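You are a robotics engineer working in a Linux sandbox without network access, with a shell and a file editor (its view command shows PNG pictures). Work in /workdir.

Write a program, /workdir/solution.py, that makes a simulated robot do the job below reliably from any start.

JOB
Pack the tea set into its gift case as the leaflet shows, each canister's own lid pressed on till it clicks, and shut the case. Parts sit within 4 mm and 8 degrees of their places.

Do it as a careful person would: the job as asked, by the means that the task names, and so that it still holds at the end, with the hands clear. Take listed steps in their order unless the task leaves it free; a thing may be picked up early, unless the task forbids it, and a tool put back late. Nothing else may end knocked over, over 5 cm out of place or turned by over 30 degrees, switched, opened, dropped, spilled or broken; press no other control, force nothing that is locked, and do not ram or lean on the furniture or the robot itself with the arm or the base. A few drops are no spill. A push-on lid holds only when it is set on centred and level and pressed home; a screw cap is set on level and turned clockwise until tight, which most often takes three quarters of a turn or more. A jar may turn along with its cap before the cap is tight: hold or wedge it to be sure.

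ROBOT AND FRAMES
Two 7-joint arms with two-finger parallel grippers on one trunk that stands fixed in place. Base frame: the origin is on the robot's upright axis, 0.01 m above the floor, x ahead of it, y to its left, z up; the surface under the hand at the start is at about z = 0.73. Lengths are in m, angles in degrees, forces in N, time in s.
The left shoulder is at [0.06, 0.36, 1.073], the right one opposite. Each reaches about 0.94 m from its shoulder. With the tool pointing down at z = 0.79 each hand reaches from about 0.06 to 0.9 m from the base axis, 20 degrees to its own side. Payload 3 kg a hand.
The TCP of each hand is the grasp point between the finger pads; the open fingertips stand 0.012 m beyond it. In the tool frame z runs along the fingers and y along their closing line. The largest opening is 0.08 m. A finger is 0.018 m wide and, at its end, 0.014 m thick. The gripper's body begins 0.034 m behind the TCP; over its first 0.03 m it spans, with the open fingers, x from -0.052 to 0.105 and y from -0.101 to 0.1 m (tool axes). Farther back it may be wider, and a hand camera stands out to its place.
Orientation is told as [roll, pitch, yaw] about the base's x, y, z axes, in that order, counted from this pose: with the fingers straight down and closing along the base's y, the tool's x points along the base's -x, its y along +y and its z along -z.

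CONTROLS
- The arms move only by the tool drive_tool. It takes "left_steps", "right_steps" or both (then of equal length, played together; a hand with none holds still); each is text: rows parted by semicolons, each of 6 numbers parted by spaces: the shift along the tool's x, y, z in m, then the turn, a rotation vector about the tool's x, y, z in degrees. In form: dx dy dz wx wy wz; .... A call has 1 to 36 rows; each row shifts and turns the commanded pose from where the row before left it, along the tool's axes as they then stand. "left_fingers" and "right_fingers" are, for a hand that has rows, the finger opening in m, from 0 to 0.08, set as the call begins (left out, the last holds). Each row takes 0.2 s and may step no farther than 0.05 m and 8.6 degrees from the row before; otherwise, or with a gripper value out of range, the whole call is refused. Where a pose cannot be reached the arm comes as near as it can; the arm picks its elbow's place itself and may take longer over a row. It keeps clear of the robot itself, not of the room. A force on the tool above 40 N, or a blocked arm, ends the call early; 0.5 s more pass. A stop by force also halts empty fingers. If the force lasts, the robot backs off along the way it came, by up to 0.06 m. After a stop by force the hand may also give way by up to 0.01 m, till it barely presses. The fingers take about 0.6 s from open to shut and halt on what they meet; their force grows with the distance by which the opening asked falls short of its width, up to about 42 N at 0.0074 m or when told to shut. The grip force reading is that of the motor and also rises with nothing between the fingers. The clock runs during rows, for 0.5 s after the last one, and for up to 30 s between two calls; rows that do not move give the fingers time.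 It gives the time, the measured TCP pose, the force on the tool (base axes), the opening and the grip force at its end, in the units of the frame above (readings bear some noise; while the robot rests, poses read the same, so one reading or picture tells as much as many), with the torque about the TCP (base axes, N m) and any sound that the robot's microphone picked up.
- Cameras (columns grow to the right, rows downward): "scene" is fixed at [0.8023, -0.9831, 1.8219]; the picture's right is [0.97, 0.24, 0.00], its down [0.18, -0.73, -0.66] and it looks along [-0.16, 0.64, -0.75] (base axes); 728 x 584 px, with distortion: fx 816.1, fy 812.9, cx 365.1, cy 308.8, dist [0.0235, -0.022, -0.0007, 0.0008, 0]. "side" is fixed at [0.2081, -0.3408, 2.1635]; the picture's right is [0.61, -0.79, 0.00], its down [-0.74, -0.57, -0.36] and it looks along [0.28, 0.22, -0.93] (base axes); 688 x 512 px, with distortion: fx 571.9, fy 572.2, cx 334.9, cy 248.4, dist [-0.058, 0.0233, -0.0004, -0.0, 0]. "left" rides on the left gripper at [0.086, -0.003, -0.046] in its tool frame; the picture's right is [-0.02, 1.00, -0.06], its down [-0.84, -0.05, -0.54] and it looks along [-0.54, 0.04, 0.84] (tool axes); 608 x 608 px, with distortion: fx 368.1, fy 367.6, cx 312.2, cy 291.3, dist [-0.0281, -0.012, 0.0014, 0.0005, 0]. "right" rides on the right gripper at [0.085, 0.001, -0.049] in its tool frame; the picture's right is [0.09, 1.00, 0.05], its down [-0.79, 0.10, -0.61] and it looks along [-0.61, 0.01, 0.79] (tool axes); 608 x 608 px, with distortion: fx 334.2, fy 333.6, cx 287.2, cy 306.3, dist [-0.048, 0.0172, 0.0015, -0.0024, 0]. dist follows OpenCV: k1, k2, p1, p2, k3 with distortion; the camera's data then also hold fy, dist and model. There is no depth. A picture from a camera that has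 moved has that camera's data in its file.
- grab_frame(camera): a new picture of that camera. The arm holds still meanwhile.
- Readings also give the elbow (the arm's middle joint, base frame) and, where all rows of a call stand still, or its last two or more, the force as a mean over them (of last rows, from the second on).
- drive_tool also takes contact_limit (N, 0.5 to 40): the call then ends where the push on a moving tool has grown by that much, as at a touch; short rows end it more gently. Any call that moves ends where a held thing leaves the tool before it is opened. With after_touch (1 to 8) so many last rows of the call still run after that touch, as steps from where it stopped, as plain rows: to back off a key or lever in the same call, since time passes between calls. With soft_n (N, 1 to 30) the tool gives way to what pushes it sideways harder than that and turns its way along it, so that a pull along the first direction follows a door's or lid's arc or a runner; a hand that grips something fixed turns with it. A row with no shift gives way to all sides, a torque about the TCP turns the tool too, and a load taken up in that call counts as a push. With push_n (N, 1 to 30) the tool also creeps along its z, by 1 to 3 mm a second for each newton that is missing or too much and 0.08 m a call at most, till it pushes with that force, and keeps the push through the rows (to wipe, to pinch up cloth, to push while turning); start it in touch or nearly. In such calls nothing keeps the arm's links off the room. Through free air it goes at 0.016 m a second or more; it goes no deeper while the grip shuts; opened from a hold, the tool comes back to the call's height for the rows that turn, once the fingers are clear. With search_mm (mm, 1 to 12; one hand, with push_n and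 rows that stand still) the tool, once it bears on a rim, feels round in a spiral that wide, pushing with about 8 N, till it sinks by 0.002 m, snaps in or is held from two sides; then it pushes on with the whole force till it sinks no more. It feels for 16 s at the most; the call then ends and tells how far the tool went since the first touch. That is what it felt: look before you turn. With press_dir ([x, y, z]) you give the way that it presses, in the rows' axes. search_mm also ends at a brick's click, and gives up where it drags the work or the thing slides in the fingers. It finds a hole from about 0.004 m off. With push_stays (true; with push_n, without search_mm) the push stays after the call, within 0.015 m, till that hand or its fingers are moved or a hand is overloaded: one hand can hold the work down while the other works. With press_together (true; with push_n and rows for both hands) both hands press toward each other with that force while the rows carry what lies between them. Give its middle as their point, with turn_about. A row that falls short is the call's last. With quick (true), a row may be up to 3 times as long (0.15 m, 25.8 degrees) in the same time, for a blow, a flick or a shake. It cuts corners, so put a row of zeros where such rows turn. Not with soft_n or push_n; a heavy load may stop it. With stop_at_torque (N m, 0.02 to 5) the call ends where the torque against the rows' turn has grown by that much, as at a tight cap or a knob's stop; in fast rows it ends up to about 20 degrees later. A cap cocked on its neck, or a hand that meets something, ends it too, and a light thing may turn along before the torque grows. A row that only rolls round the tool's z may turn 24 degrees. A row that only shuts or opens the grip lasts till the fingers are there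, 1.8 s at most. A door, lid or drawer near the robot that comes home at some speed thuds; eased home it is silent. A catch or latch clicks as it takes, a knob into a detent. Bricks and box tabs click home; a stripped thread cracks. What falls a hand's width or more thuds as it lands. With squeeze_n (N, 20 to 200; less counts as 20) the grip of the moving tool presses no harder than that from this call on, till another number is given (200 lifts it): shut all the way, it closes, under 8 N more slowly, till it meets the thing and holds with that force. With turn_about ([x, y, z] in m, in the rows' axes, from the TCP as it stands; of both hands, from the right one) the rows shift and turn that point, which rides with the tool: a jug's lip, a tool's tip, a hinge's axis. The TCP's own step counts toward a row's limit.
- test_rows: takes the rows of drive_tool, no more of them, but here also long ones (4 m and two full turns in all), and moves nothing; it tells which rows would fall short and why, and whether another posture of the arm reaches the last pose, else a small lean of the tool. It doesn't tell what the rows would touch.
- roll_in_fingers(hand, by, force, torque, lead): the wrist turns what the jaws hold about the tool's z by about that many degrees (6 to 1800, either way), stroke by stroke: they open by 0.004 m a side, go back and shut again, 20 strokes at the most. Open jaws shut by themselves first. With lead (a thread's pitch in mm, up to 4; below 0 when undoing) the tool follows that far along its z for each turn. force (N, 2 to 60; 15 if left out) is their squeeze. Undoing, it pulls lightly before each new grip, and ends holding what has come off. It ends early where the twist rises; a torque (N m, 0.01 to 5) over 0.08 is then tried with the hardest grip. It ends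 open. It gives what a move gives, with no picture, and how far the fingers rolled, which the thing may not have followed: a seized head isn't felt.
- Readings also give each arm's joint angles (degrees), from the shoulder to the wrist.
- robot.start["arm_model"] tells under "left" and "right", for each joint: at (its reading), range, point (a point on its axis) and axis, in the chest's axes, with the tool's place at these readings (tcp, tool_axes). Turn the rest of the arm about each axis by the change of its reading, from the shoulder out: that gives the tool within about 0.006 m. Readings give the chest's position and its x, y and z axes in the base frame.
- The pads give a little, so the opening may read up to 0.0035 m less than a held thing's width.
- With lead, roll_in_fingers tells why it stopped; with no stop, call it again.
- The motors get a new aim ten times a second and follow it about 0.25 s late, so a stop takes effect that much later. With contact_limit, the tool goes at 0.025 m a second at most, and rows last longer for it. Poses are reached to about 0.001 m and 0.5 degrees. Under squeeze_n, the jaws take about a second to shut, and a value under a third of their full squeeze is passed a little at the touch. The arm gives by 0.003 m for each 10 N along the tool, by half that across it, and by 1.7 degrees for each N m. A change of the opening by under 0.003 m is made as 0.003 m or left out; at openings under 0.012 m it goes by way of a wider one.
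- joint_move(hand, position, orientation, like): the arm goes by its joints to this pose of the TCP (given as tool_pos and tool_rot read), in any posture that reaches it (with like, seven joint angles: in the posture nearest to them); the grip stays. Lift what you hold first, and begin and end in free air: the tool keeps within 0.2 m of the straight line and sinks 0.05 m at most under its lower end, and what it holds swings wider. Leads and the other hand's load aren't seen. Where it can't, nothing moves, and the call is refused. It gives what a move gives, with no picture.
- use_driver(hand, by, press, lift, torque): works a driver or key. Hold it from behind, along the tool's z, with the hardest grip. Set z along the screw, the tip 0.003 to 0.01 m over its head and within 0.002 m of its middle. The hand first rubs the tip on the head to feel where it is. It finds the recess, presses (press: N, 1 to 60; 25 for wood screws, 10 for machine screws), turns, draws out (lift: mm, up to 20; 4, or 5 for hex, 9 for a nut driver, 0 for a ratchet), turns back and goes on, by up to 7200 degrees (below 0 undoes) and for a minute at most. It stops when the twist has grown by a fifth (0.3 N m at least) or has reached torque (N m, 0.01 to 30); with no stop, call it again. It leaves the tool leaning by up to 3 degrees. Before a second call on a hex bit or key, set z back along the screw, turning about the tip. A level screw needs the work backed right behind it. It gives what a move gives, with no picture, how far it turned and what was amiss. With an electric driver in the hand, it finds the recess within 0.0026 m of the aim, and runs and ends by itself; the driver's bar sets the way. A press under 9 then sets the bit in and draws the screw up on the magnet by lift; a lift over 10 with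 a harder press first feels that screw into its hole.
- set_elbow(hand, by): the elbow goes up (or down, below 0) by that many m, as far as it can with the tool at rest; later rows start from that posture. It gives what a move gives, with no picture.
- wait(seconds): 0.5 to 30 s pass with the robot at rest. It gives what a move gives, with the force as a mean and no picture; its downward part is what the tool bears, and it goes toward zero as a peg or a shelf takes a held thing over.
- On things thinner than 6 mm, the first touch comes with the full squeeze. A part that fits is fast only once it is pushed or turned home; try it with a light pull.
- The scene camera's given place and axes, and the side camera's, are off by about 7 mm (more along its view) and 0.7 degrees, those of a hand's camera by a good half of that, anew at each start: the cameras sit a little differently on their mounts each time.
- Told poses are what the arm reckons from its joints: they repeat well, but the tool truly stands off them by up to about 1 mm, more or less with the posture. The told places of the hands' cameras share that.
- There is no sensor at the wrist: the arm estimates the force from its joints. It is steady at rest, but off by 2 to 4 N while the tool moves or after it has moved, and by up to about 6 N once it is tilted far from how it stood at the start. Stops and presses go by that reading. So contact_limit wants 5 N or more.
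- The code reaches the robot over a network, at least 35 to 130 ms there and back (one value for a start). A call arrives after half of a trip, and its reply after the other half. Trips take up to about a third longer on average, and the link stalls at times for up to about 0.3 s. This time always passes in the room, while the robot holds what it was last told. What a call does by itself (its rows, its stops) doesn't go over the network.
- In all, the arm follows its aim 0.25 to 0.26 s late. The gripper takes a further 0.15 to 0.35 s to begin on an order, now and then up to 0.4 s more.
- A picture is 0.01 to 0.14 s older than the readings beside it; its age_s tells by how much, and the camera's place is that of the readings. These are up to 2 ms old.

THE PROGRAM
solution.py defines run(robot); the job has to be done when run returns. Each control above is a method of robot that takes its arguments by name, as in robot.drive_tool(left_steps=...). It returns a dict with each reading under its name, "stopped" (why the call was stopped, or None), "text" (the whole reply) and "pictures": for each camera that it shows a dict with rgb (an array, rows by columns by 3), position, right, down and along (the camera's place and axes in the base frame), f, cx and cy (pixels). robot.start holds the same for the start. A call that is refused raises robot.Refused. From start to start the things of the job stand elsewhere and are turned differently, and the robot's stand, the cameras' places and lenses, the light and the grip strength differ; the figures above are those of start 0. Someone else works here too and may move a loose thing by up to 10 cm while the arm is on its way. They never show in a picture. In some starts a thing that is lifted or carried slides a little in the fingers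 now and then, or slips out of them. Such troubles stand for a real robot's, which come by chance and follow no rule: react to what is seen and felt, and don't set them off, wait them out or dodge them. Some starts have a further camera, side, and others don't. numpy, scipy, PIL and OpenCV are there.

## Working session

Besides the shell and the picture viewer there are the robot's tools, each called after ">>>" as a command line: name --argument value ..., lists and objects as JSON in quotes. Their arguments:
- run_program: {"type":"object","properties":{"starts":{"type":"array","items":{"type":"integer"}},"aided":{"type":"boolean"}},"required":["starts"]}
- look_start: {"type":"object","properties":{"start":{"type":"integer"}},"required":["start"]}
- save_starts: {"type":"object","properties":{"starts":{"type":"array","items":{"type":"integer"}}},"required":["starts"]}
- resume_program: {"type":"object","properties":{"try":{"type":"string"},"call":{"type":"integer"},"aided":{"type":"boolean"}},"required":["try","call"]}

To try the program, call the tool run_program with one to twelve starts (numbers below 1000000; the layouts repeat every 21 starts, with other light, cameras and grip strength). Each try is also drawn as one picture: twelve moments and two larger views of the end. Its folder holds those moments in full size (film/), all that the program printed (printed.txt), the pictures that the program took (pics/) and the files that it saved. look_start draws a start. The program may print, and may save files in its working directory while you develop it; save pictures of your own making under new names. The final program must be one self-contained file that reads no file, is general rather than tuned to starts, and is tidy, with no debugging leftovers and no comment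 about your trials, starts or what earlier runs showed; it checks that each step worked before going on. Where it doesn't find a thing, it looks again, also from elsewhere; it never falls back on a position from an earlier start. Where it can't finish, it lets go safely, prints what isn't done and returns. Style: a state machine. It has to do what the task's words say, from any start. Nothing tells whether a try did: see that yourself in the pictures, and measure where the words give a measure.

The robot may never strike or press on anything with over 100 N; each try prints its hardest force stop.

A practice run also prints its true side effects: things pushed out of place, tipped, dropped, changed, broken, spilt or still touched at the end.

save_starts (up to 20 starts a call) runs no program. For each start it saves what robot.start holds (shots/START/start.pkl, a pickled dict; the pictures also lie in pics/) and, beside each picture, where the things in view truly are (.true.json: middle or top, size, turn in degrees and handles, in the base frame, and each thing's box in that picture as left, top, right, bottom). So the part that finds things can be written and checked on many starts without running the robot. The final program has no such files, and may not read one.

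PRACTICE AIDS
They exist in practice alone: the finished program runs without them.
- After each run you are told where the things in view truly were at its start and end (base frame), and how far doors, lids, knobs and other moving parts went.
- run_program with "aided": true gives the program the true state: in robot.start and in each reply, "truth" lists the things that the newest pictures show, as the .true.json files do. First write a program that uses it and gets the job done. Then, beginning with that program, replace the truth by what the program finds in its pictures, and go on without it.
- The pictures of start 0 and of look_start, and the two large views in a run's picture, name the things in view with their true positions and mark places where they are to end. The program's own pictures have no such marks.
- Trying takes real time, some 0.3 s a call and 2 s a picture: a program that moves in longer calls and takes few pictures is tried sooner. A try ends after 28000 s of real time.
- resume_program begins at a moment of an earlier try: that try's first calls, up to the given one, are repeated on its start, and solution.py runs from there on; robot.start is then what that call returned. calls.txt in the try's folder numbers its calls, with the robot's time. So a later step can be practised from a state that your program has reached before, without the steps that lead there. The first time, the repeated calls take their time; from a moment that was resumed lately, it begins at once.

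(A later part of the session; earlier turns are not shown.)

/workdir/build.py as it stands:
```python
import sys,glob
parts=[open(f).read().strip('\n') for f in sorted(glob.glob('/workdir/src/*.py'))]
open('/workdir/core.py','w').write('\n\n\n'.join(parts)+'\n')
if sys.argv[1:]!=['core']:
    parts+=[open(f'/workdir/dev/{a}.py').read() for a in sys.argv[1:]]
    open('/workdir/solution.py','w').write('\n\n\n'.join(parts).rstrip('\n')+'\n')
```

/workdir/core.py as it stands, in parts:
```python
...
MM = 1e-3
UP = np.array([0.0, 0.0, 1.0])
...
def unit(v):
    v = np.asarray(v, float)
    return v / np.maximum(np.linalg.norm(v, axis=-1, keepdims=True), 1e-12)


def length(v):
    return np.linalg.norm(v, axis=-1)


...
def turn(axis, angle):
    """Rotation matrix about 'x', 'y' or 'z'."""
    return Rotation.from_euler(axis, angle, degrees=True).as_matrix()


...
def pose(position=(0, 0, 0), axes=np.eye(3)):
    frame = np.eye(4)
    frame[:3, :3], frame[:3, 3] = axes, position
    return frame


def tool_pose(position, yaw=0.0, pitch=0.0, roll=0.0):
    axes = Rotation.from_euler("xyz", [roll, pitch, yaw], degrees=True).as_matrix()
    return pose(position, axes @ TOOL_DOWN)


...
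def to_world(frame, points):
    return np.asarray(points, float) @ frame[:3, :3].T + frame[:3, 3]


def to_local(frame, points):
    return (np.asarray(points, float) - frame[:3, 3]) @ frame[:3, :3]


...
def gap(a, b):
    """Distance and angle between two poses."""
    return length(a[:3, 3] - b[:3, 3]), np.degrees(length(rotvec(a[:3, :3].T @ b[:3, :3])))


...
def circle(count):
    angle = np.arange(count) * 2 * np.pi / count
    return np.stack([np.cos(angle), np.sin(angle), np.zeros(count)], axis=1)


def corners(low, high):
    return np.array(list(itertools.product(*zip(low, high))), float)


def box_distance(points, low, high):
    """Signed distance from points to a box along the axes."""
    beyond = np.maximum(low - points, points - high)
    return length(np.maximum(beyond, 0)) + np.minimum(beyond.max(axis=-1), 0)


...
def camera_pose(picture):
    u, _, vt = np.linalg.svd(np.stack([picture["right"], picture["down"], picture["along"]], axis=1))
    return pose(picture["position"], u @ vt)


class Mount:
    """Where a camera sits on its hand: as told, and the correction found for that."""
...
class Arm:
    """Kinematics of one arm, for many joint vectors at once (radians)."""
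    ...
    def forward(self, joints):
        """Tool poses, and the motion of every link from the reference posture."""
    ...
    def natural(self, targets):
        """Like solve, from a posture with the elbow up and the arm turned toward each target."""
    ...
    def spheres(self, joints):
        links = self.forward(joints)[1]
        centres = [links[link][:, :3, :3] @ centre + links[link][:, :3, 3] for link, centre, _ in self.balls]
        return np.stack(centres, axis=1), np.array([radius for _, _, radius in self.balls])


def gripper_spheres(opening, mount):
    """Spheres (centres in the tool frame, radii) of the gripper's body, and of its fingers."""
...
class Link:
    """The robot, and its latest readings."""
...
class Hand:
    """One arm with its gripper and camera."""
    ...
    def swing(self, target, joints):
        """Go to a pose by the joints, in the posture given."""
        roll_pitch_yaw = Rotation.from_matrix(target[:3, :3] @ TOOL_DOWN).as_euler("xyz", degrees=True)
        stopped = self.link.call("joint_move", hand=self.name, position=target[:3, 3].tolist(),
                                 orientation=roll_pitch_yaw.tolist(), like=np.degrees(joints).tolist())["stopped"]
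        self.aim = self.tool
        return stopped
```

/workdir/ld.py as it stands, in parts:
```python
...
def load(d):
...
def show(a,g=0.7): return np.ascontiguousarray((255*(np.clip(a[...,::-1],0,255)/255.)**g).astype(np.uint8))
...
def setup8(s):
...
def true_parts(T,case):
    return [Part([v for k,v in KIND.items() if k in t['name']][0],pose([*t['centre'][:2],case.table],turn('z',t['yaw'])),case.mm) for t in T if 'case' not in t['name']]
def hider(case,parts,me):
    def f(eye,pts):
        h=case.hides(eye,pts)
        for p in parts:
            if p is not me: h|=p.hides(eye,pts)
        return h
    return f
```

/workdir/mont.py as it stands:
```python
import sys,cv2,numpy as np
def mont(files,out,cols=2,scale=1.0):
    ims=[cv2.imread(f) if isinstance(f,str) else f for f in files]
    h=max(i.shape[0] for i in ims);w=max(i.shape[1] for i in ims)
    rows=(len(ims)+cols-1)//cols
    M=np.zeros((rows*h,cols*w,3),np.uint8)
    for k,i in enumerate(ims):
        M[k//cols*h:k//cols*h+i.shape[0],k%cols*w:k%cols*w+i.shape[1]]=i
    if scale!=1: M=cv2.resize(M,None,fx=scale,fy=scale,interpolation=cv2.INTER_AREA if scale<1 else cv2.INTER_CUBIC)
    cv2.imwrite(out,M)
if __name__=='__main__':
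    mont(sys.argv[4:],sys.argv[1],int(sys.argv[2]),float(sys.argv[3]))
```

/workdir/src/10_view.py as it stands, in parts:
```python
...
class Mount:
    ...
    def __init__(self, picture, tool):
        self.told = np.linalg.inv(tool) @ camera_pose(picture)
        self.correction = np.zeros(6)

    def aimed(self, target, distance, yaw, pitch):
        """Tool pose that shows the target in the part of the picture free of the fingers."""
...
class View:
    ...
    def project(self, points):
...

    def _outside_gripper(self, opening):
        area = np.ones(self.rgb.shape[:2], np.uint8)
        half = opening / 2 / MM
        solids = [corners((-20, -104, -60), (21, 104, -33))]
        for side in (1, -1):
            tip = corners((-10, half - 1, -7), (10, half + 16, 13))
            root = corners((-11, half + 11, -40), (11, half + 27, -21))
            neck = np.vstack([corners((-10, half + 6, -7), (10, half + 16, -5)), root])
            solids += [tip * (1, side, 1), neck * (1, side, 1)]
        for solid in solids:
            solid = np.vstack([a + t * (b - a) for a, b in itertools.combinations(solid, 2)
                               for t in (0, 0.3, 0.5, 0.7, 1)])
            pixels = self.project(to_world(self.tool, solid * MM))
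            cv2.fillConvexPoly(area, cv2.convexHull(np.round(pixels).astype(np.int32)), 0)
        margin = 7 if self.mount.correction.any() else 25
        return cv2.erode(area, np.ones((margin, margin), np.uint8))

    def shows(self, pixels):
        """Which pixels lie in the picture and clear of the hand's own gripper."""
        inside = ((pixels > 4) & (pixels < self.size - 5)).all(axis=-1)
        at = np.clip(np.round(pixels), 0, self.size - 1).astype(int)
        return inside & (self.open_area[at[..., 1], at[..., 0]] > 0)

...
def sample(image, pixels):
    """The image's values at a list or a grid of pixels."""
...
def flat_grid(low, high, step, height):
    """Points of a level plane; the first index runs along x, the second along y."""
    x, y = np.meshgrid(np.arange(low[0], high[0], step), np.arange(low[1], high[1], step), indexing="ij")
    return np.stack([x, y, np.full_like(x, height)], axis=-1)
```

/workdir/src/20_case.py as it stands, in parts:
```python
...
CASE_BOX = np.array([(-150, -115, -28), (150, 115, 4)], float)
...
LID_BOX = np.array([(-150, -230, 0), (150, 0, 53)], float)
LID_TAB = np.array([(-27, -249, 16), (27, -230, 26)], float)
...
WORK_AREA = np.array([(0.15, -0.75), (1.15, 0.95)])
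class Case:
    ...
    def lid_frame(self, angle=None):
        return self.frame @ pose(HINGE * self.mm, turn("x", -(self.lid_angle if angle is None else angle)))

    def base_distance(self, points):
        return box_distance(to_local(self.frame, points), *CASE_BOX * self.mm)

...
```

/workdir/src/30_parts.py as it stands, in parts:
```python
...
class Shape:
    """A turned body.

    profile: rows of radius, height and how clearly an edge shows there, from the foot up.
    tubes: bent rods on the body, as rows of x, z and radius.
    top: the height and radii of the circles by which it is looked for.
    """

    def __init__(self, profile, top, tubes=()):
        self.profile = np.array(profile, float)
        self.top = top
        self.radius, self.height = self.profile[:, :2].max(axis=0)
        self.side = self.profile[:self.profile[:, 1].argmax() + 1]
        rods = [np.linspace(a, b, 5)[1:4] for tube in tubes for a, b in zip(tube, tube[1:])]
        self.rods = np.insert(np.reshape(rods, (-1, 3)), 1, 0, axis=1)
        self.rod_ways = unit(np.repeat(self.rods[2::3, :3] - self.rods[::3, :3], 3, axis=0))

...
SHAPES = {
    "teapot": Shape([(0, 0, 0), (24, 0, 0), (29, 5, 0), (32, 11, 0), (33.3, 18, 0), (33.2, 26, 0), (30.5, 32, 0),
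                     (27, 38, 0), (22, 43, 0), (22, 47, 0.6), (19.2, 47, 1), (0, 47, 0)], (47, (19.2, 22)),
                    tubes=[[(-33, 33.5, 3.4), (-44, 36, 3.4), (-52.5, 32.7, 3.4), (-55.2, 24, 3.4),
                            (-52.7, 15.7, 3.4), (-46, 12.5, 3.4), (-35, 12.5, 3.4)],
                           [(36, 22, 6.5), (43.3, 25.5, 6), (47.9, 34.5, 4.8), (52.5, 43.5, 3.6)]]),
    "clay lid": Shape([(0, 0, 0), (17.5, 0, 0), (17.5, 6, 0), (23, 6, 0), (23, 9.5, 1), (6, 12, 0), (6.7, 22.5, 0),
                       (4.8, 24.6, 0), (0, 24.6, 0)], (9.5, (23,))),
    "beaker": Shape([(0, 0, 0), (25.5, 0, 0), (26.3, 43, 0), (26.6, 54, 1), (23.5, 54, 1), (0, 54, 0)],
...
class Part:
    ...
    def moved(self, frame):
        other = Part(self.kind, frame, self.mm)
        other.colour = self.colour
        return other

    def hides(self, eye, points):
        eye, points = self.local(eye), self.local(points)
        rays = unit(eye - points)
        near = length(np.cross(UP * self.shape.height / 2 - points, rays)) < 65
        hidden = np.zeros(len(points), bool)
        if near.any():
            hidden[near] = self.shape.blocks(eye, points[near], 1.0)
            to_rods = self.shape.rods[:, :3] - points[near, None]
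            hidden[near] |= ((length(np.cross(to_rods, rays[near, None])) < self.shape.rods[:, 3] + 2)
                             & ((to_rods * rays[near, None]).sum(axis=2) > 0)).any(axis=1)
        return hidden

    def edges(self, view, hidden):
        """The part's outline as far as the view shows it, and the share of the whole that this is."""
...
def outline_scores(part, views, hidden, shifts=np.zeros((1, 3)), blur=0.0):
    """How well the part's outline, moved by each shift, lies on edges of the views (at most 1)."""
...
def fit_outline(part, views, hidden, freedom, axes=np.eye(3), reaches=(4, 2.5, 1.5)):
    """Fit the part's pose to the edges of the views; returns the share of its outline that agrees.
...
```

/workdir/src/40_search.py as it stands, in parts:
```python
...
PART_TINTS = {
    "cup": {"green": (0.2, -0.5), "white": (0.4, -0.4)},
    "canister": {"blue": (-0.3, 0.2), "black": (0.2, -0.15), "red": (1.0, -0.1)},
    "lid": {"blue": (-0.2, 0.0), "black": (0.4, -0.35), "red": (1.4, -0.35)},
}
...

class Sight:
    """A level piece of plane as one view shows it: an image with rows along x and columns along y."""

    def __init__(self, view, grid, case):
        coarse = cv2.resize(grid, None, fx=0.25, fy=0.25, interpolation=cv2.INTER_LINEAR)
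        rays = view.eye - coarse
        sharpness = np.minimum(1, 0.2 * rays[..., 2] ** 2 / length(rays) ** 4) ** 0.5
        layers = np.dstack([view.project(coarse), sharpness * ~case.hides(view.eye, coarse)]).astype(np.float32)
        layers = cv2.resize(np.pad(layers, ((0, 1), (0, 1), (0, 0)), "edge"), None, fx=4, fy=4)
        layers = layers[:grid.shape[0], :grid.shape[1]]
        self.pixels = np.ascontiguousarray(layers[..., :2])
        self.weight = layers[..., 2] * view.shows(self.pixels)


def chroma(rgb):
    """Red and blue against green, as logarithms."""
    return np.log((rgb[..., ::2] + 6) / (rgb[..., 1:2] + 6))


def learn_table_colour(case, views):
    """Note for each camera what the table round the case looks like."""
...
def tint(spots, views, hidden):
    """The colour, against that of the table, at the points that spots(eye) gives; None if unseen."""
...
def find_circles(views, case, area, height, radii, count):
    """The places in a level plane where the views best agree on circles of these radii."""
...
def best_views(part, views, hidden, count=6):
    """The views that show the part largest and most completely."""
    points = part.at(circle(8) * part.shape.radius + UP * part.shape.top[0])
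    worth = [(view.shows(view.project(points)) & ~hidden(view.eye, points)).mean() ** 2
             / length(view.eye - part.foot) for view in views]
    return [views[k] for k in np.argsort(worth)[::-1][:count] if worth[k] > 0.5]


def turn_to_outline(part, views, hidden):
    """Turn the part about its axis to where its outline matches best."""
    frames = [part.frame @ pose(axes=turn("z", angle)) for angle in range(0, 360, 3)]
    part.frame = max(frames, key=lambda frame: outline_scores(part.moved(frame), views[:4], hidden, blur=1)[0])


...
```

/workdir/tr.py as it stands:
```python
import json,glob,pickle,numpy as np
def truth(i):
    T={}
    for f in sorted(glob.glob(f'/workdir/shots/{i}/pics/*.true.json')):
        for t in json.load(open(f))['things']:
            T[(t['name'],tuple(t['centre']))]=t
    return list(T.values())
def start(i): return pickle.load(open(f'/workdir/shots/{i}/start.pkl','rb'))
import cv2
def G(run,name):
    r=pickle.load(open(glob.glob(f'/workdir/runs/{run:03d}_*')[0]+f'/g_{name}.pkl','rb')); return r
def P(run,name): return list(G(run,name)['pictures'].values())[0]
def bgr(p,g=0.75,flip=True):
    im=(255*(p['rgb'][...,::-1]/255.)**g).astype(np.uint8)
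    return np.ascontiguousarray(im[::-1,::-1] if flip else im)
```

View /workdir/view/a.png

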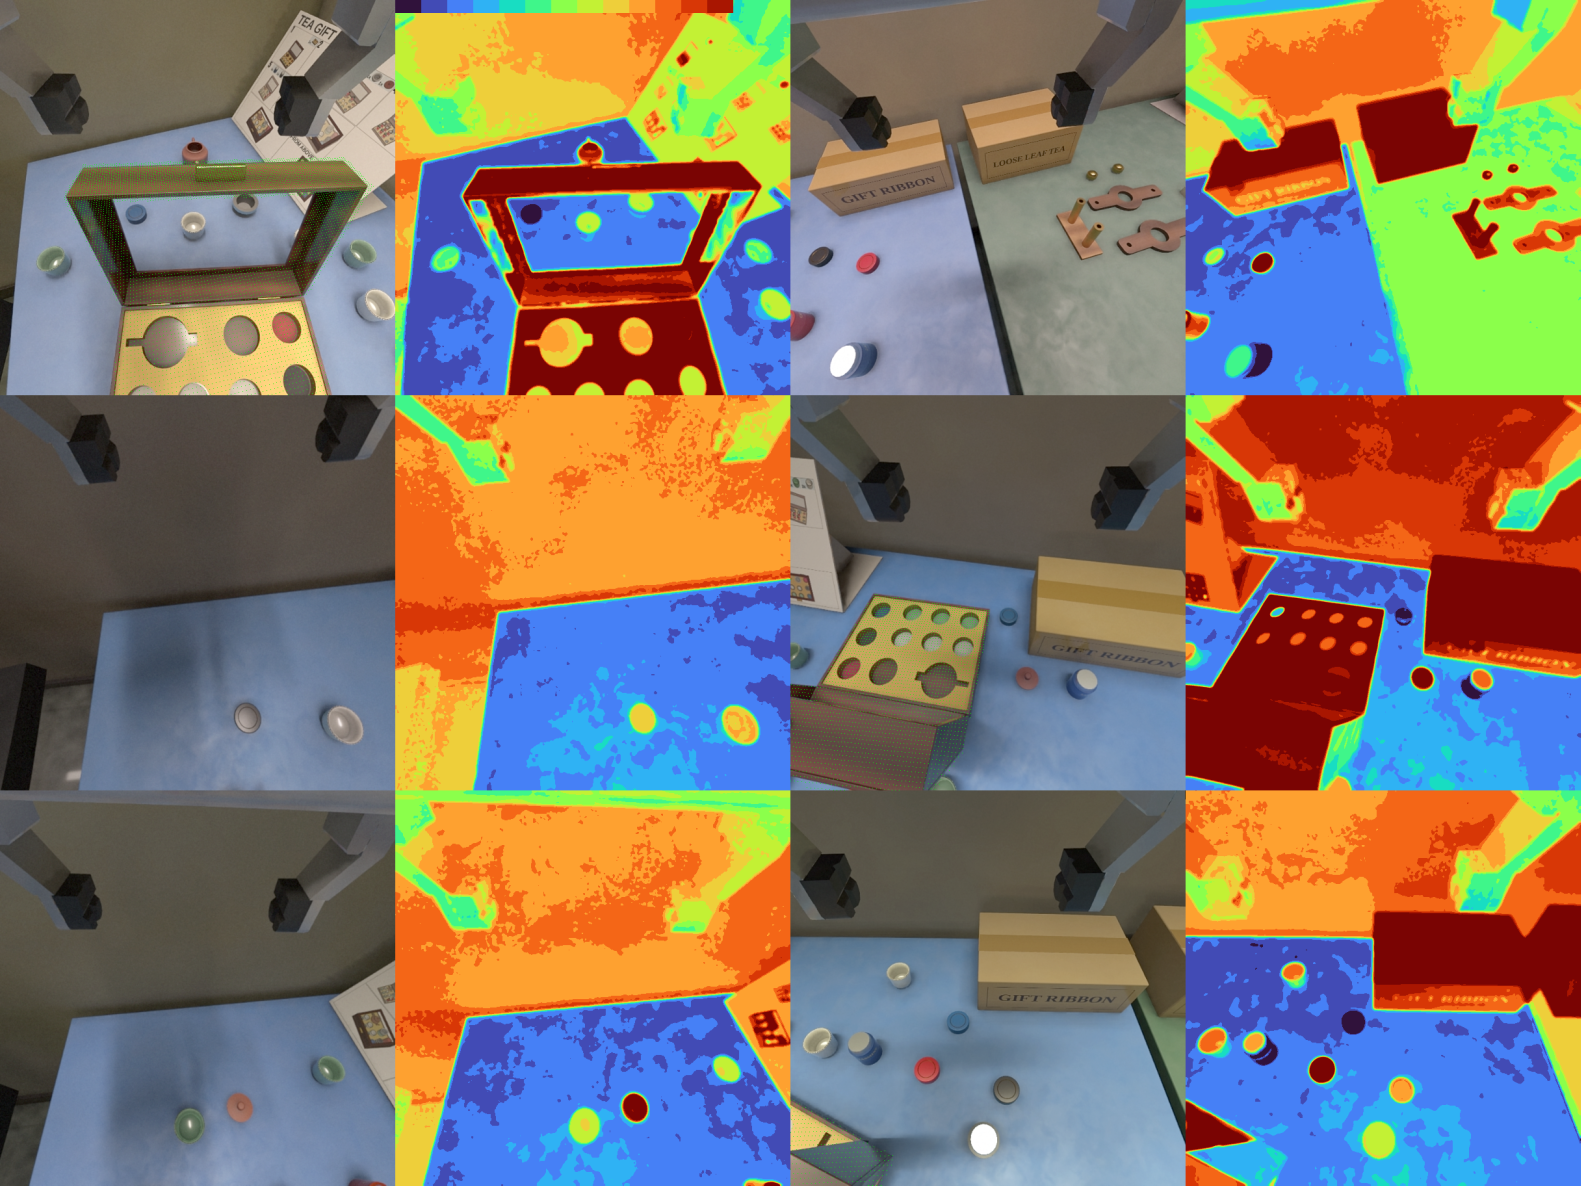

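```bash
cd /workdir && python3 - <<'E'
s=open('src/10_view.py').read()
s=s.replace('''        for solid in solids:
            solid = np.vstack([a + t * (b - a) for a, b in itertools.combinations(solid, 2)
                               for t in (0, 0.3, 0.5, 0.7, 1)])
            pixels = self.project(to_world(self.tool, solid * MM))
            cv2.fillConvexPoly(area, cv2.convexHull(np.round(pixels).astype(np.int32)), 0)
''','''        for solid in solids:
            self.blank(area, to_world(self.tool, solid * MM))
''')
s=s.replace('''    def _outside_gripper(''','''    def blank(self, image, solid):
        """Set the image to zero where it shows the convex solid with these corners."""
        points = np.vstack([solid + t * (solid[:, None] - solid) for t in (0.3, 0.5)]).reshape(-1, 3)
        points = points[to_local(self.frame, points)[:, 2] > 0]
        if len(points):
            cv2.fillConvexPoly(image, cv2.convexHull(np.round(self.project(points)).astype(np.int32)), 0)

    def _outside_gripper(''')
s=s.replace('''        self.correction = np.zeros(6)
''','''        self.correction = np.zeros(6)
        self.table_colour = None
''')
open('src/10_view.py','w').write(s)

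s=open('src/30_parts.py').read()
s=s.replace('''    def hides(self, eye, points):
        eye, points = self.local''','''    def distance(self, points):
        """Roughly the signed distance from the points to the part."""
        local = self.local(points)
        flat = np.stack([length(local[..., :2]), local[..., 2]], axis=-1)
        distances = [box_distance(flat, (-radius, low), (radius, high)) for radius, low, high in self.shape.discs]
        distances += [length(local - rod[:3]) - rod[3] - 2 for rod in self.shape.rods[1::3]]
        return np.min(distances, axis=0) * self.mm

    def solids(self, margin):
        """Corners of convex solids that cover the part."""
        for radius, low, high in self.shape.discs:
            yield self.at(np.vstack([circle(12) * (radius + margin) + UP * z for z in (low - margin, high + margin)]))
        for side in (1, -1):
            rods = self.shape.rods[side * self.shape.rods[:, 0] > 0, :3]
            if len(rods):
                yield self.at(corners(rods.min(axis=0) - 6 - margin, rods.max(axis=0) + 6 + margin))

    def colour_spots(self, eye):
        """Points at which the eye sees the part's own colour."""
        ring = circle(24)
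        if self.kind == "canister":
            near_side = ring[ring @ unit(self.local(eye) * (1, 1, 0)) > 0.5] * self.shape.radius
            points = np.vstack([near_side + UP * z for z in (20, 32, 42)])
            return self.at(points[:len(points) * (length(unit(self.local(eye))[:2]) > 0.3)])
        return self.at(np.vstack([ring * radius for radius in (5, 11)]) + UP * self.shape.height)

    def hides(self, eye, points):
        eye, points = self.local''')
s=s.replace('''    def __init__(self, profile, top, tubes=()):
''','''    def __init__(self, profile, top, discs=None, tubes=()):
''').replace('''        self.side = self''','''        self.discs = discs or [(self.radius, 0, self.height)]
        self.side = self''').replace('''    top: the height and radii of the circles by which it is looked for.
''','''    top: the height and radii of the circles by which it is looked for.
    discs: the room that it takes, as rows of radius, lower and upper height.
''')
s=s.replace('''(47, (19.2, 22)),
''','''(47, (19.2, 22)),
                    discs=[(33.3, 0, 31), (28, 31, 39), (23, 39, 47)],
''').replace("(9.5, (23,))),","(9.5, (23,)), discs=[(23, 0, 11), (7, 11, 24.6)]),")
open('src/30_parts.py','w').write(s)

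s=open('src/40_search.py').read()
s=s[:s.index('def turn_to_outline')]+'''def turn_teapot(part, views, hidden):
    """Turn the teapot about its axis till its spout and handle lie where the views show them."""
    frames = [part.frame @ pose(axes=turn("z", angle)) for angle in range(0, 360, 2)]
    rods = np.array([part.moved(frame).at(part.shape.rods[:, :3]) for frame in frames])
    clay = sum(np.clip((chroma(sample(view.rgb, view.project(rods))) - view.mount.table_colour) @ (1, -1), 0.2, 0.7)
               .mean(axis=1) for view in views)
    likely = np.flatnonzero(clay == ndimage.maximum_filter1d(clay, 15, mode="wrap"))
    trials = [part.moved(frames[k - back]) for k in likely[np.argsort(-clay[likely])[:3]] for back in (0, 90)]
    for trial in trials:
        fit_outline(trial, views, hidden, [0.001, 0.001, 0, 0, 0, 5], reaches=(2.5, 1.5))
    part.frame = max(trials, key=lambda trial: outline_scores(trial, views, hidden)[0]).frame


def standing_candidates(kind, count, views, case, area):
    """Possible parts of this kind that stand on the table, each with its score."""
    height, radii = SHAPES[kind].top
    for top in find_circles(views, case, area, case.table + height * case.mm, np.array(radii) * case.mm, count):
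        part = Part(kind, pose([*top[:2], case.table]), case.mm)
        showing = best_views(part, views, case.hides)
        if not showing or case.base_distance(part.foot) < 0.015:
            continue
        if kind in CLAY_RINGS:
            radius, z = CLAY_RINGS[kind]
            colour = tint(lambda eye: part.at(circle(24) * radius + UP * z), showing, case.hides)
            if colour is None or colour[0] < 0.3:
                continue
        fit_outline(part, showing, case.hides, [0.002, 0.002, 0.0005, 0, 0, 0], reaches=(2.5, 1.5))
        if kind == "teapot":
            turn_teapot(part, showing, case.hides)
        yield outline_scores(part, showing, case.hides)[0], part


def find_standing(kinds, views, case, known=(), area=WORK_AREA):
    """Parts of the listed kinds that stand on the table, apart from those known."""
    wanted = list(kinds)
    candidates = [candidate for kind in dict.fromkeys(wanted)
                  for candidate in standing_candidates(kind, wanted.count(kind) + len(known) + 8, views, case, area)]
    found = []
    for score, part in sorted(candidates, key=lambda candidate: -candidate[0]):
        apart = all(length((part.foot - other.foot)[:2]) > 0.8 * (part.shape.radius + other.shape.radius) * case.mm
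                    for other in [*known, *found])
        if score > 0.36 and apart and part.kind in wanted:
            wanted.remove(part.kind)
            found.append(part)
            part.score = score
    return found


class Room:
    """The table top, and whatever stands on it or beside it that is not part of the set."""

    LOW, HIGH, STEP = np.array([0.1, -0.9]), np.array([1.3, 1.1]), 0.005
    LEVELS = np.arange(0, 0.37, 0.02)

    def __init__(self, views, case, parts):
        self.table = case.table
        grid = flat_grid(self.LOW, self.HIGH, self.STEP, self.table)
        labels = [table_labels(view, case, parts) for view in views]
        votes = np.array([self._votes(view, label, grid) for view, label in zip(views, labels)])
        bare = ndimage.binary_opening((votes > 0).any(axis=0), iterations=1)
        self._fit_edges(grid, bare)
        inset = self.half - np.abs(to_local(self.frame, grid)[..., :2])
        solid = ndimage.binary_opening((votes < 0).any(axis=0) & ~bare & (inset[..., 0] > 0.015), iterations=2)
        ceiling = np.where(inset[..., 1] > 0, self.LEVELS[-2], 0.15)
        layers = []
        for level in self.LEVELS:
            solid = solid & (level < ceiling)
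            for view, label in zip(views, labels):
                solid[solid] = self._votes(view, label, grid[solid] + UP * level) <= 0
            layers.append(solid)
        filled = np.dstack(layers[:1] + layers[:-1])
        self.heights = filled.sum(axis=2) * 0.02
        self.field = (ndimage.distance_transform_edt(~filled, (self.STEP, self.STEP, self.LEVELS[1]))
                      - self.STEP / 2).astype(np.float32)

    @staticmethod
    def _votes(view, labels, points):
        pixels = view.project(points)
        at = np.clip(np.round(pixels), 0, view.size - 1).astype(int)
        return labels[at[..., 1], at[..., 0]] * view.shows(pixels)

    def _fit_edges(self, grid, bare):
        patches, _ = ndimage.label(ndimage.binary_opening(bare, iterations=2))
        large = np.bincount(patches.ravel()) > 0.01 / self.STEP ** 2
        top = grid[large[patches] & (patches > 0)]
        yaw = (cv2.minAreaRect(top[:, :2].astype(np.float32))[2] + 45) % 90 - 45
        along = top @ turn("z", yaw)
        self.frame = pose(turn("z", yaw) @ (along.min(axis=0) + along.max(axis=0)) / 2, turn("z", yaw))
        self.half = np.ptp(along, axis=0)[:2] / 2

    def inset(self, points):
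        """How far the points lie within the table's edges."""
        return (self.half - np.abs(to_local(self.frame, points)[..., :2])).min(axis=-1)

    def distance(self, points):
        """Distance to the things on the table and to the walls along its far and left edges."""
        index = (points - (*self.LOW, self.table)) / (self.STEP, self.STEP, self.LEVELS[1])
        things = ndimage.map_coordinates(self.field, index.reshape(-1, 3).T, order=1, mode="nearest")
        above = np.maximum(0, points[..., 2] - self.table - self.LEVELS[-1])
        walls = (self.half - to_local(self.frame, points)[..., :2]).min(axis=-1)
        return np.minimum(np.hypot(things.reshape(above.shape), above), walls)


def table_labels(view, case, parts):
    """For each pixel: 1 on bare table, 0 on the case and the known parts, -1 on anything else."""
    red, blue = np.moveaxis(chroma(cv2.GaussianBlur(view.rgb, (0, 0), 1.5)) - view.mount.table_colour, -1, 0)
    limit = max(0.18, 0.42 * np.ptp(view.mount.table_colour))
    labels = np.where((np.abs(red - blue) < limit) & (np.abs(red + blue) < 0.25), 1, -1).astype(np.int8)
    solids = [case.at(corners(*CASE_BOX + [[-4], [4]])),
              to_world(case.lid_frame(), corners(*LID_BOX + [[-6], [6]]) * case.mm),
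              to_world(case.lid_frame(), corners(*LID_TAB + [[-6], [6]]) * case.mm)]
    for solid in solids + [solid for part in parts for solid in part.solids(4)]:
        view.blank(labels, solid)
    return labels
'''
s=s.replace('''

class Sight:''','''# Radius and height of a ring on which the colour of the clay shows.
CLAY_RINGS = {"teapot": (27, 38), "clay lid": (16, 11)}


class Sight:''',1)
open('src/40_search.py','w').write(s)
E
python3 build.py core; cat > t2.py <<'E'
from ld import *
import time,sys
ims=[]
for s in map(int,sys.argv[1:]):
    case,V,cal,cl,T=setup8(s); tp=true_parts(T,case); t0=time.time(); learn_table_colour(case,cal)
    kinds=['teapot','clay lid','beaker','strainer']+['cup']*6+['canister','lid']*3
    P=find_standing(kinds,cal,case); t1=time.time()
    out=[]
    for p in sorted(P,key=lambda p:p.kind):
        k=min(range(len(tp)),key=lambda k:length(tp[k].foot-p.foot)); t=tp[k]; d=length(t.foot-p.foot)*1e3
        out.append('%s %.2f %.1f'%(p.kind[:3],p.score,d)+(' %s%s'%(T[k+1]['name'][:3],tint(p.colour_spots,cal,hider(case,P,p)).round(2)) if p.kind in PART_TINTS else '')+(' yaw %.1f'%gap(p.frame,t.frame)[1] if p.kind=='teapot' else ''))
    t2=time.time(); room=Room(cal,case,P); print(s,len(P),' | '.join(out),t1-t0,time.time()-t2,room.half)
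    im=cv2.applyColorMap((room.heights/0.4*255).astype(np.uint8),cv2.COLORMAP_TURBO)
    px=lambda X:((X[...,:2]-Room.LOW)/Room.STEP)[...,::-1].round().astype(np.int32)
    cv2.polylines(im,[px(to_world(room.frame,np.array([(1,1,0),(1,-1,0),(-1,-1,0),(-1,1,0)])*[*room.half,0])),px(case.at([(150,115,0),(150,-115,0),(-150,-115,0),(-150,115,0)]))],True,(255,255,255))
    for p in P: cv2.circle(im,px(p.foot).tolist(),5,(255,255,255))
    ims.append(im[::-1,::-1])
mont(ims,'view/a.png',2,1.6)
E
rm -f view/*; python3 t2.py 24 6 33 11
```

```text
24 16 bea 0.67 0.5 | can 0.72 0.4 blu[-0.26  0.28] | can 0.61 0.3 bla[-0.1   0.04] | can 0.59 0.4 red[ 0.69 -0.34] | cla 0.65 1.0 | cup 0.58 0.6 gre[-0.1  -0.52] | cup 0.57 0.9 gre[-0.1  -0.52] | cup 0.56 0.6 whi[ 0.18 -0.35] | cup 0.55 0.7 whi[ 0.19 -0.35] | cup 0.53 0.6 whi[ 0.19 -0.35] | cup 0.52 0.7 gre[-0.1  -0.49] | lid 0.85 0.3 red[ 1.1  -0.56] | lid 0.80 0.5 bla[ 0.16 -0.33] | lid 0.77 83.4 tea[-0.23  0.17] | str 0.78 0.3 | tea 0.53 0.6 yaw 0.6 8.132787466049194 0.9860124588012695 [0.4375 0.625 ]
6 16 bea 0.67 0.4 | can 0.74 0.7 blu[-0.15  0.26] | can 0.72 0.4 bla[ 0.08 -0.04] | can 0.71 0.6 red[ 0.88 -0.27] | cla 0.65 1.1 | cup 0.71 0.8 whi[ 0.31 -0.49] | cup 0.68 0.8 whi[ 0.32 -0.49] | cup 0.66 1.0 whi[ 0.33 -0.49] | cup 0.63 0.6 gre[-0.05 -0.61] | cup 0.59 0.3 gre[-0.05 -0.6 ] | cup 0.55 1.2 gre[-0.04 -0.6 ] | lid 0.87 1.2 red[ 1.73 -0.32] | lid 0.80 0.7 bla[ 0.34 -0.37] | lid 0.69 106.0 red[-0.32  0.13] | str 0.84 0.6 | tea 0.54 0.5 yaw 0.8 8.125912427902222 0.9617166519165039 [0.4491 0.622 ]
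33 16 bea 0.63 0.3 | can 0.78 0.2 bla[0.03 0.01] | can 0.74 0.8 red[ 0.78 -0.14] | can 0.70 1.6 blu[-0.12  0.23] | cla 0.64 1.6 | cup 0.73 0.5 whi[ 0.4  -0.43] | cup 0.61 0.9 whi[ 0.35 -0.39] | cup 0.59 0.9 whi[ 0.34 -0.37] | cup 0.58 0.2 gre[ 0.11 -0.62] | cup 0.57 0.7 gre[ 0.11 -0.58] | cup 0.55 0.7 gre[ 0.09 -0.57] | lid 0.84 0.7 red[ 1.27 -0.11] | lid 0.71 0.8 bla[ 0.34 -0.33] | lid 0.62 144.8 sma[-0.22 -0.02] | str 0.68 1.1 | tea 0.51 0.8 yaw 0.2 6.974804162979126 0.8001406192779541 [0.4431 0.6216]
11 15 bea 0.62 0.9 | can 0.71 1.2 blu[-0.22  0.19] | can 0.71 0.6 red[ 0.65 -0.01] | can 0.63 0.4 bla[-0.05 -0.02] | cla 0.62 0.5 | cup 0.59 0.7 whi[ 0.21 -0.35] | cup 0.58 0.5 whi[ 0.21 -0.35] | cup 0.56 0.9 whi[ 0.21 -0.35] | cup 0.51 1.4 gre[-0.05 -0.46] | cup 0.48 0.7 gre[-0.07 -0.45] | cup 0.47 0.6 gre[-0.04 -0.45] | lid 0.83 1.1 red[ 1.42 -0.11] | lid 0.81 0.5 bla[ 0.23 -0.26] | lid 0.74 134.0 whi[-0.26  0.13] | str 0.73 0.6 6.688407897949219 0.9420478343963623 [0.465  0.6544]
```

View /workdir/view/a.png

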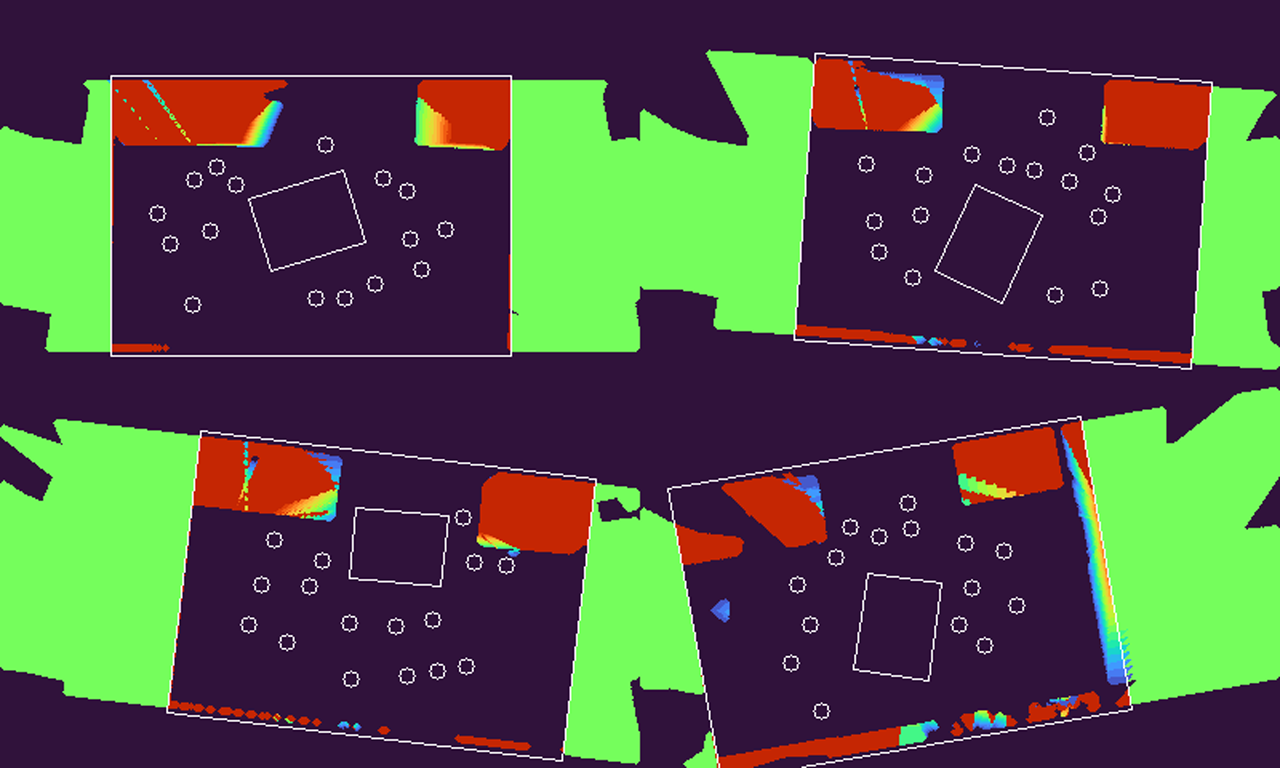

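```bash
cd /workdir && python3 - <<'E'
s=open('src/40_search.py').read()
a=s.index('        bare = ndimage.binary_opening((votes > 0)'); b=s.index('        layers = []')
s=s[:a]+'''        self._fit_edges(grid, votes.sum(axis=0) > 0)
        self.bare = (votes > 0).any(axis=0)
        solid = ndimage.binary_opening((votes < 0).any(axis=0) & ~self.bare & (self.inset(grid) > 0.01), iterations=2)
        large = ndimage.binary_propagation(ndimage.binary_erosion(solid, iterations=10), mask=solid)
        ceiling = np.where(large, self.LEVELS[-2], 0.06)
        patches, count = ndimage.label(solid & ~large)
        self.strays = [grid[patches == k + 1].mean(axis=0) for k in range(count)]
'''+s[b:]
s=s.replace('''"cup": {"green": (0.2, -0.5), "white": (0.4, -0.4)},
    "canister": {"blue": (-0.3, 0.2), "black": (0.2, -0.15), "red": (1.0, -0.1)},
    "lid": {"blue": (-0.2, 0.0), "black": (0.4, -0.35), "red": (1.4, -0.35)},''','''"cup": {"green": (-0.02, -0.54), "white": (0.27, -0.4)},
    "canister": {"blue": (-0.19, 0.24), "black": (0.0, 0.0), "red": (0.75, -0.2)},
    "lid": {"blue": (-0.26, 0.1), "black": (0.27, -0.32), "red": (1.35, -0.3)},''')
open('src/40_search.py','w').write(s)
E
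cat > dev/exp3.py <<'E'
def run(robot):
    link=Link(robot); h=Hand(link,'right')
    T=tool_pose([0.80,-0.22,1.08],170,40)
    q,ok=h.arm.natural(np.array([T])); print(np.degrees(h.joints),np.degrees(q),ok)
    print(h.swing(T,q[0]),np.degrees(h.joints),link.readings['time'])
E
python3 build.py exp3 rec
```

```text
(no output)
```

>>> run_program --starts '[2]' --aided true

```text
start 2: the program ran to its end; ended at 5 s after 2 calls; force stops 0; side effects: none; picture: runs/009_start2/film.png
truly, at the start (base frame, m): wooden gift case middle [0.719, 0.081, 0.749], turned 4.0 degrees; small clay teapot middle [0.434, 0.29, 0.758], turned 107.0 degrees; small clay lid middle [0.592, 0.556, 0.745], turned 71.0 degrees; green serving beaker middle [0.441, 0.125, 0.761], turned -4.0 degrees; tea strainer middle [0.57, 0.469, 0.747], turned -157.0 degrees; white tasting cup middle [0.567, -0.105, 0.754], turned 11.0 degrees; white tasting cup middle [0.72, 0.333, 0.754], turned -129.0 degrees; white tasting cup middle [0.756, 0.481, 0.754], turned -133.0 degrees; green tasting cup middle [0.617, -0.209, 0.754], turned 75.0 degrees; green tasting cup middle [0.728, 0.4, 0.754], turned 18.0 degrees; green tasting cup middle [0.829, 0.303, 0.754], turned -67.0 degrees; red tea canister middle [0.505, -0.306, 0.763], turned 123.0 degrees; black tea canister middle [0.855, -0.094, 0.763], turned 14.0 degrees; blue tea canister middle [0.657, 0.387, 0.763], turned 62.0 degrees; red canister lid middle [0.49, -0.039, 0.741], turned -121.0 degrees; black canister lid middle [0.395, -0.017, 0.741], turned 53.0 degrees
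truly, at the end (base frame, m): wooden gift case middle [0.719, 0.081, 0.749], turned 4.0 degrees; small clay teapot middle [0.434, 0.29, 0.758], turned 107.0 degrees; small clay lid middle [0.592, 0.556, 0.745], turned 71.0 degrees; green serving beaker middle [0.441, 0.125, 0.761], turned -4.0 degrees; tea strainer middle [0.57, 0.469, 0.747], turned -157.0 degrees; white tasting cup middle [0.567, -0.105, 0.754], turned 11.0 degrees; white tasting cup middle [0.72, 0.333, 0.754], turned -129.0 degrees; white tasting cup middle [0.756, 0.481, 0.754], turned -133.0 degrees; green tasting cup middle [0.617, -0.209, 0.754], turned 75.0 degrees; green tasting cup middle [0.728, 0.4, 0.754], turned 18.0 degrees; green tasting cup middle [0.829, 0.303, 0.754], turned -67.0 degrees; red tea canister middle [0.505, -0.306, 0.763], turned 123.0 degrees; black tea canister middle [0.855, -0.094, 0.763], turned 14.0 degrees; blue tea canister middle [0.657, 0.387, 0.763], turned 62.0 degrees; red canister lid middle [0.49, -0.039, 0.741], turned -121.0 degrees; black canister lid middle [0.395, -0.017, 0.741], turned 53.0 degrees
[ 2.800e+01  5.000e+00  4.000e-01  1.198e+02 -1.000e-01  5.510e+01
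  2.850e+01] [[  22.90186698   22.31609742  -13.38784123  100.98866379  -25.21426645
    21.5638148  -137.24178518]] [ True]
None [  19.5   22.1   -9.6  100.6  -27.7   22.6 -135.9] 4.8
```

```bash
cd /workdir && ls runs/009_start2/film; cat > t1.py <<'E'
from ld import *
log=load('009_start2'); st=log[0][2]
arm=Arm(st['arm_model']['right'],pose(st["chest position"], np.array(st["chest axes"]).T))
M=Mount(log[1][2]['pictures']['right'],tool_pose(st['right_tool_pos']))
q0=np.radians(st['right_joint angles']); q1=np.radians(log[-1][2]['right_joint angles'])
p=st['pictures']['scene']; fr=camera_pose(p)
def pr(X,k): l=to_local(fr,X); return (l[...,:2]/l[...,2:]*p['f']+[p['cx'],p['cy']])*k,p['f']/l[...,2]*k
Q=np.linspace(q0,q1,30); T=arm.forward(Q)[0]
ims=[]; fs=sorted(glob.glob('runs/009_start2/film/*.png'))
for i,f in enumerate(fs):
    im=cv2.imread(f); k=im.shape[1]/tr.start(2)['pictures']['scene']['rgb'].shape[1]
    for X,c in ((T[:,:3,3],(0,255,255)),(np.array([to_world(t,M.told[:3,3]) for t in T]),(0,0,255))):
        for u in pr(X,k)[0]: cv2.circle(im,u.astype(int).tolist(),1,c,-1)
    if i in (0,len(fs)-1):
        j=0 if i==0 else -1; c,r=arm.spheres(Q[[j]]); c=c[0]
        for cc,rr in gripper_spheres(0.08,M): c=np.vstack([c,to_world(T[j],cc)]); r=np.r_[r,rr]
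        u,g=pr(c,k)
        for a,b in zip(u,g*r): cv2.circle(im,a.astype(int).tolist(),int(b),(0,255,0),1)
    ims.append(im)
print(len(ims),im.shape)
mont([ims[k] for k in np.linspace(0,len(ims)-1,min(6,len(ims))).astype(int)],'view/a.png',3,0.8)
E
rm -f view/*; python3 t1.py
```

```text
00_0s.png
01_0s.png
02_0s.png
03_0s.png
04_0s.png
05_0s.png
06_5s.png
07_5s.png
08_5s.png
09_5s.png
10_5s.png
11_5s.png
12 (400, 640, 3)
```

View /workdir/view/a.png

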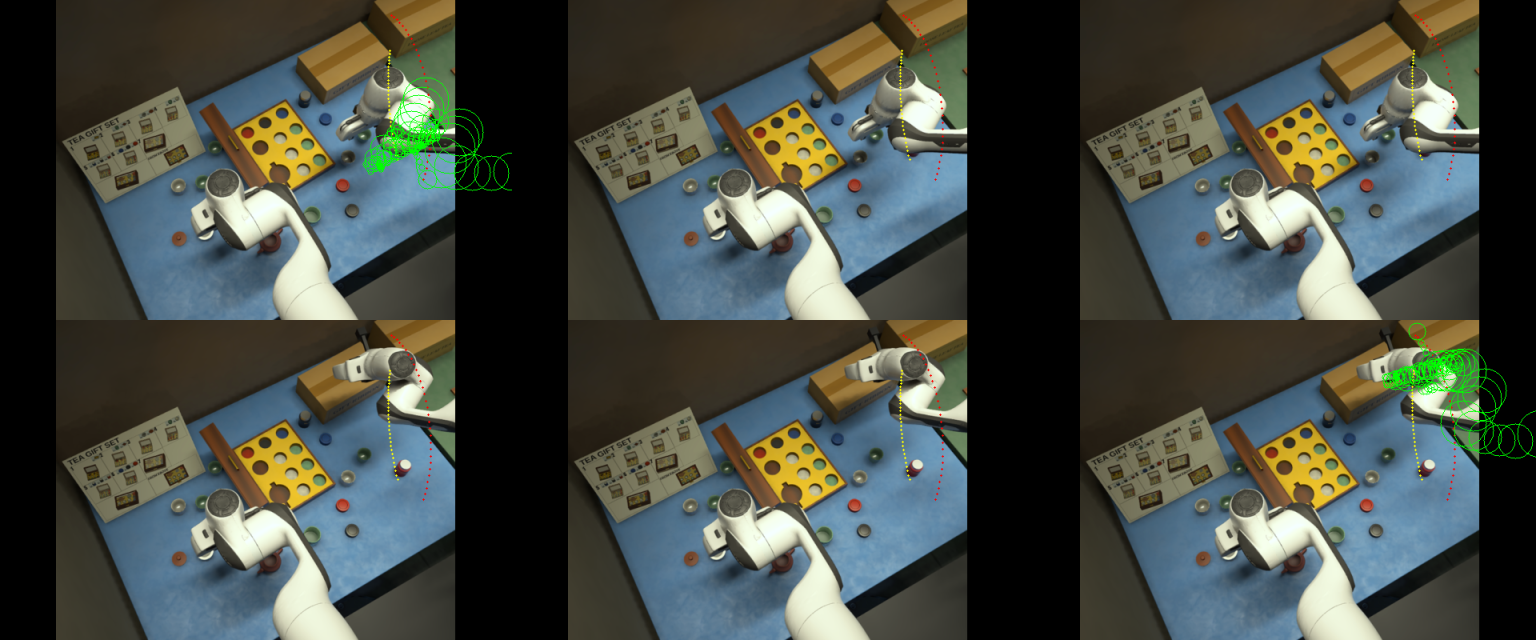

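```bash
cd /workdir && cat > t1.py <<'E'
from ld import *
ims=[]
for s,cam in ((2,'scene'),(17,'scene'),(0,'side'),(0,'scene')):
    st=tr.start(s); p=st['pictures'][cam]; fr=camera_pose(p); im=show(p['rgb'].astype(float)); m=np.zeros(im.shape[:2],np.uint8)
    for n in ('left','right'):
        arm=Arm(st['arm_model'][n],pose(st["chest position"], np.array(st["chest axes"]).T))
        M=Mount(st['pictures'][n],tool_pose(st[n+'_tool_pos'])); Q=np.radians([st[n+'_joint angles']]); T=arm.forward(Q)[0]
        c,r=arm.spheres(Q); c=c[0]
        for cc,rr in gripper_spheres(0.08,M): c=np.vstack([c,to_world(T[0],cc)]); r=np.r_[r,rr]
        l=to_local(fr,c); u=cv2.projectPoints(l,np.zeros(3),np.zeros(3),np.array([[p['f'],0,p['cx']],[0,p['fy'],p['cy']],[0,0,1]]),np.array(p['dist']))[0][:,0]
        for a,b in zip(u,r*p['f']/l[:,2]): cv2.circle(m,a.astype(int).tolist(),int(b),1,-1)
    cv2.drawContours(im,cv2.findContours(m,cv2.RETR_LIST,cv2.CHAIN_APPROX_NONE)[0],-1,(0,255,0)); ims.append(im)
mont(ims,'view/a.png',2)
E
rm -f view/*; python3 t1.py
```

```text
(no output)
```

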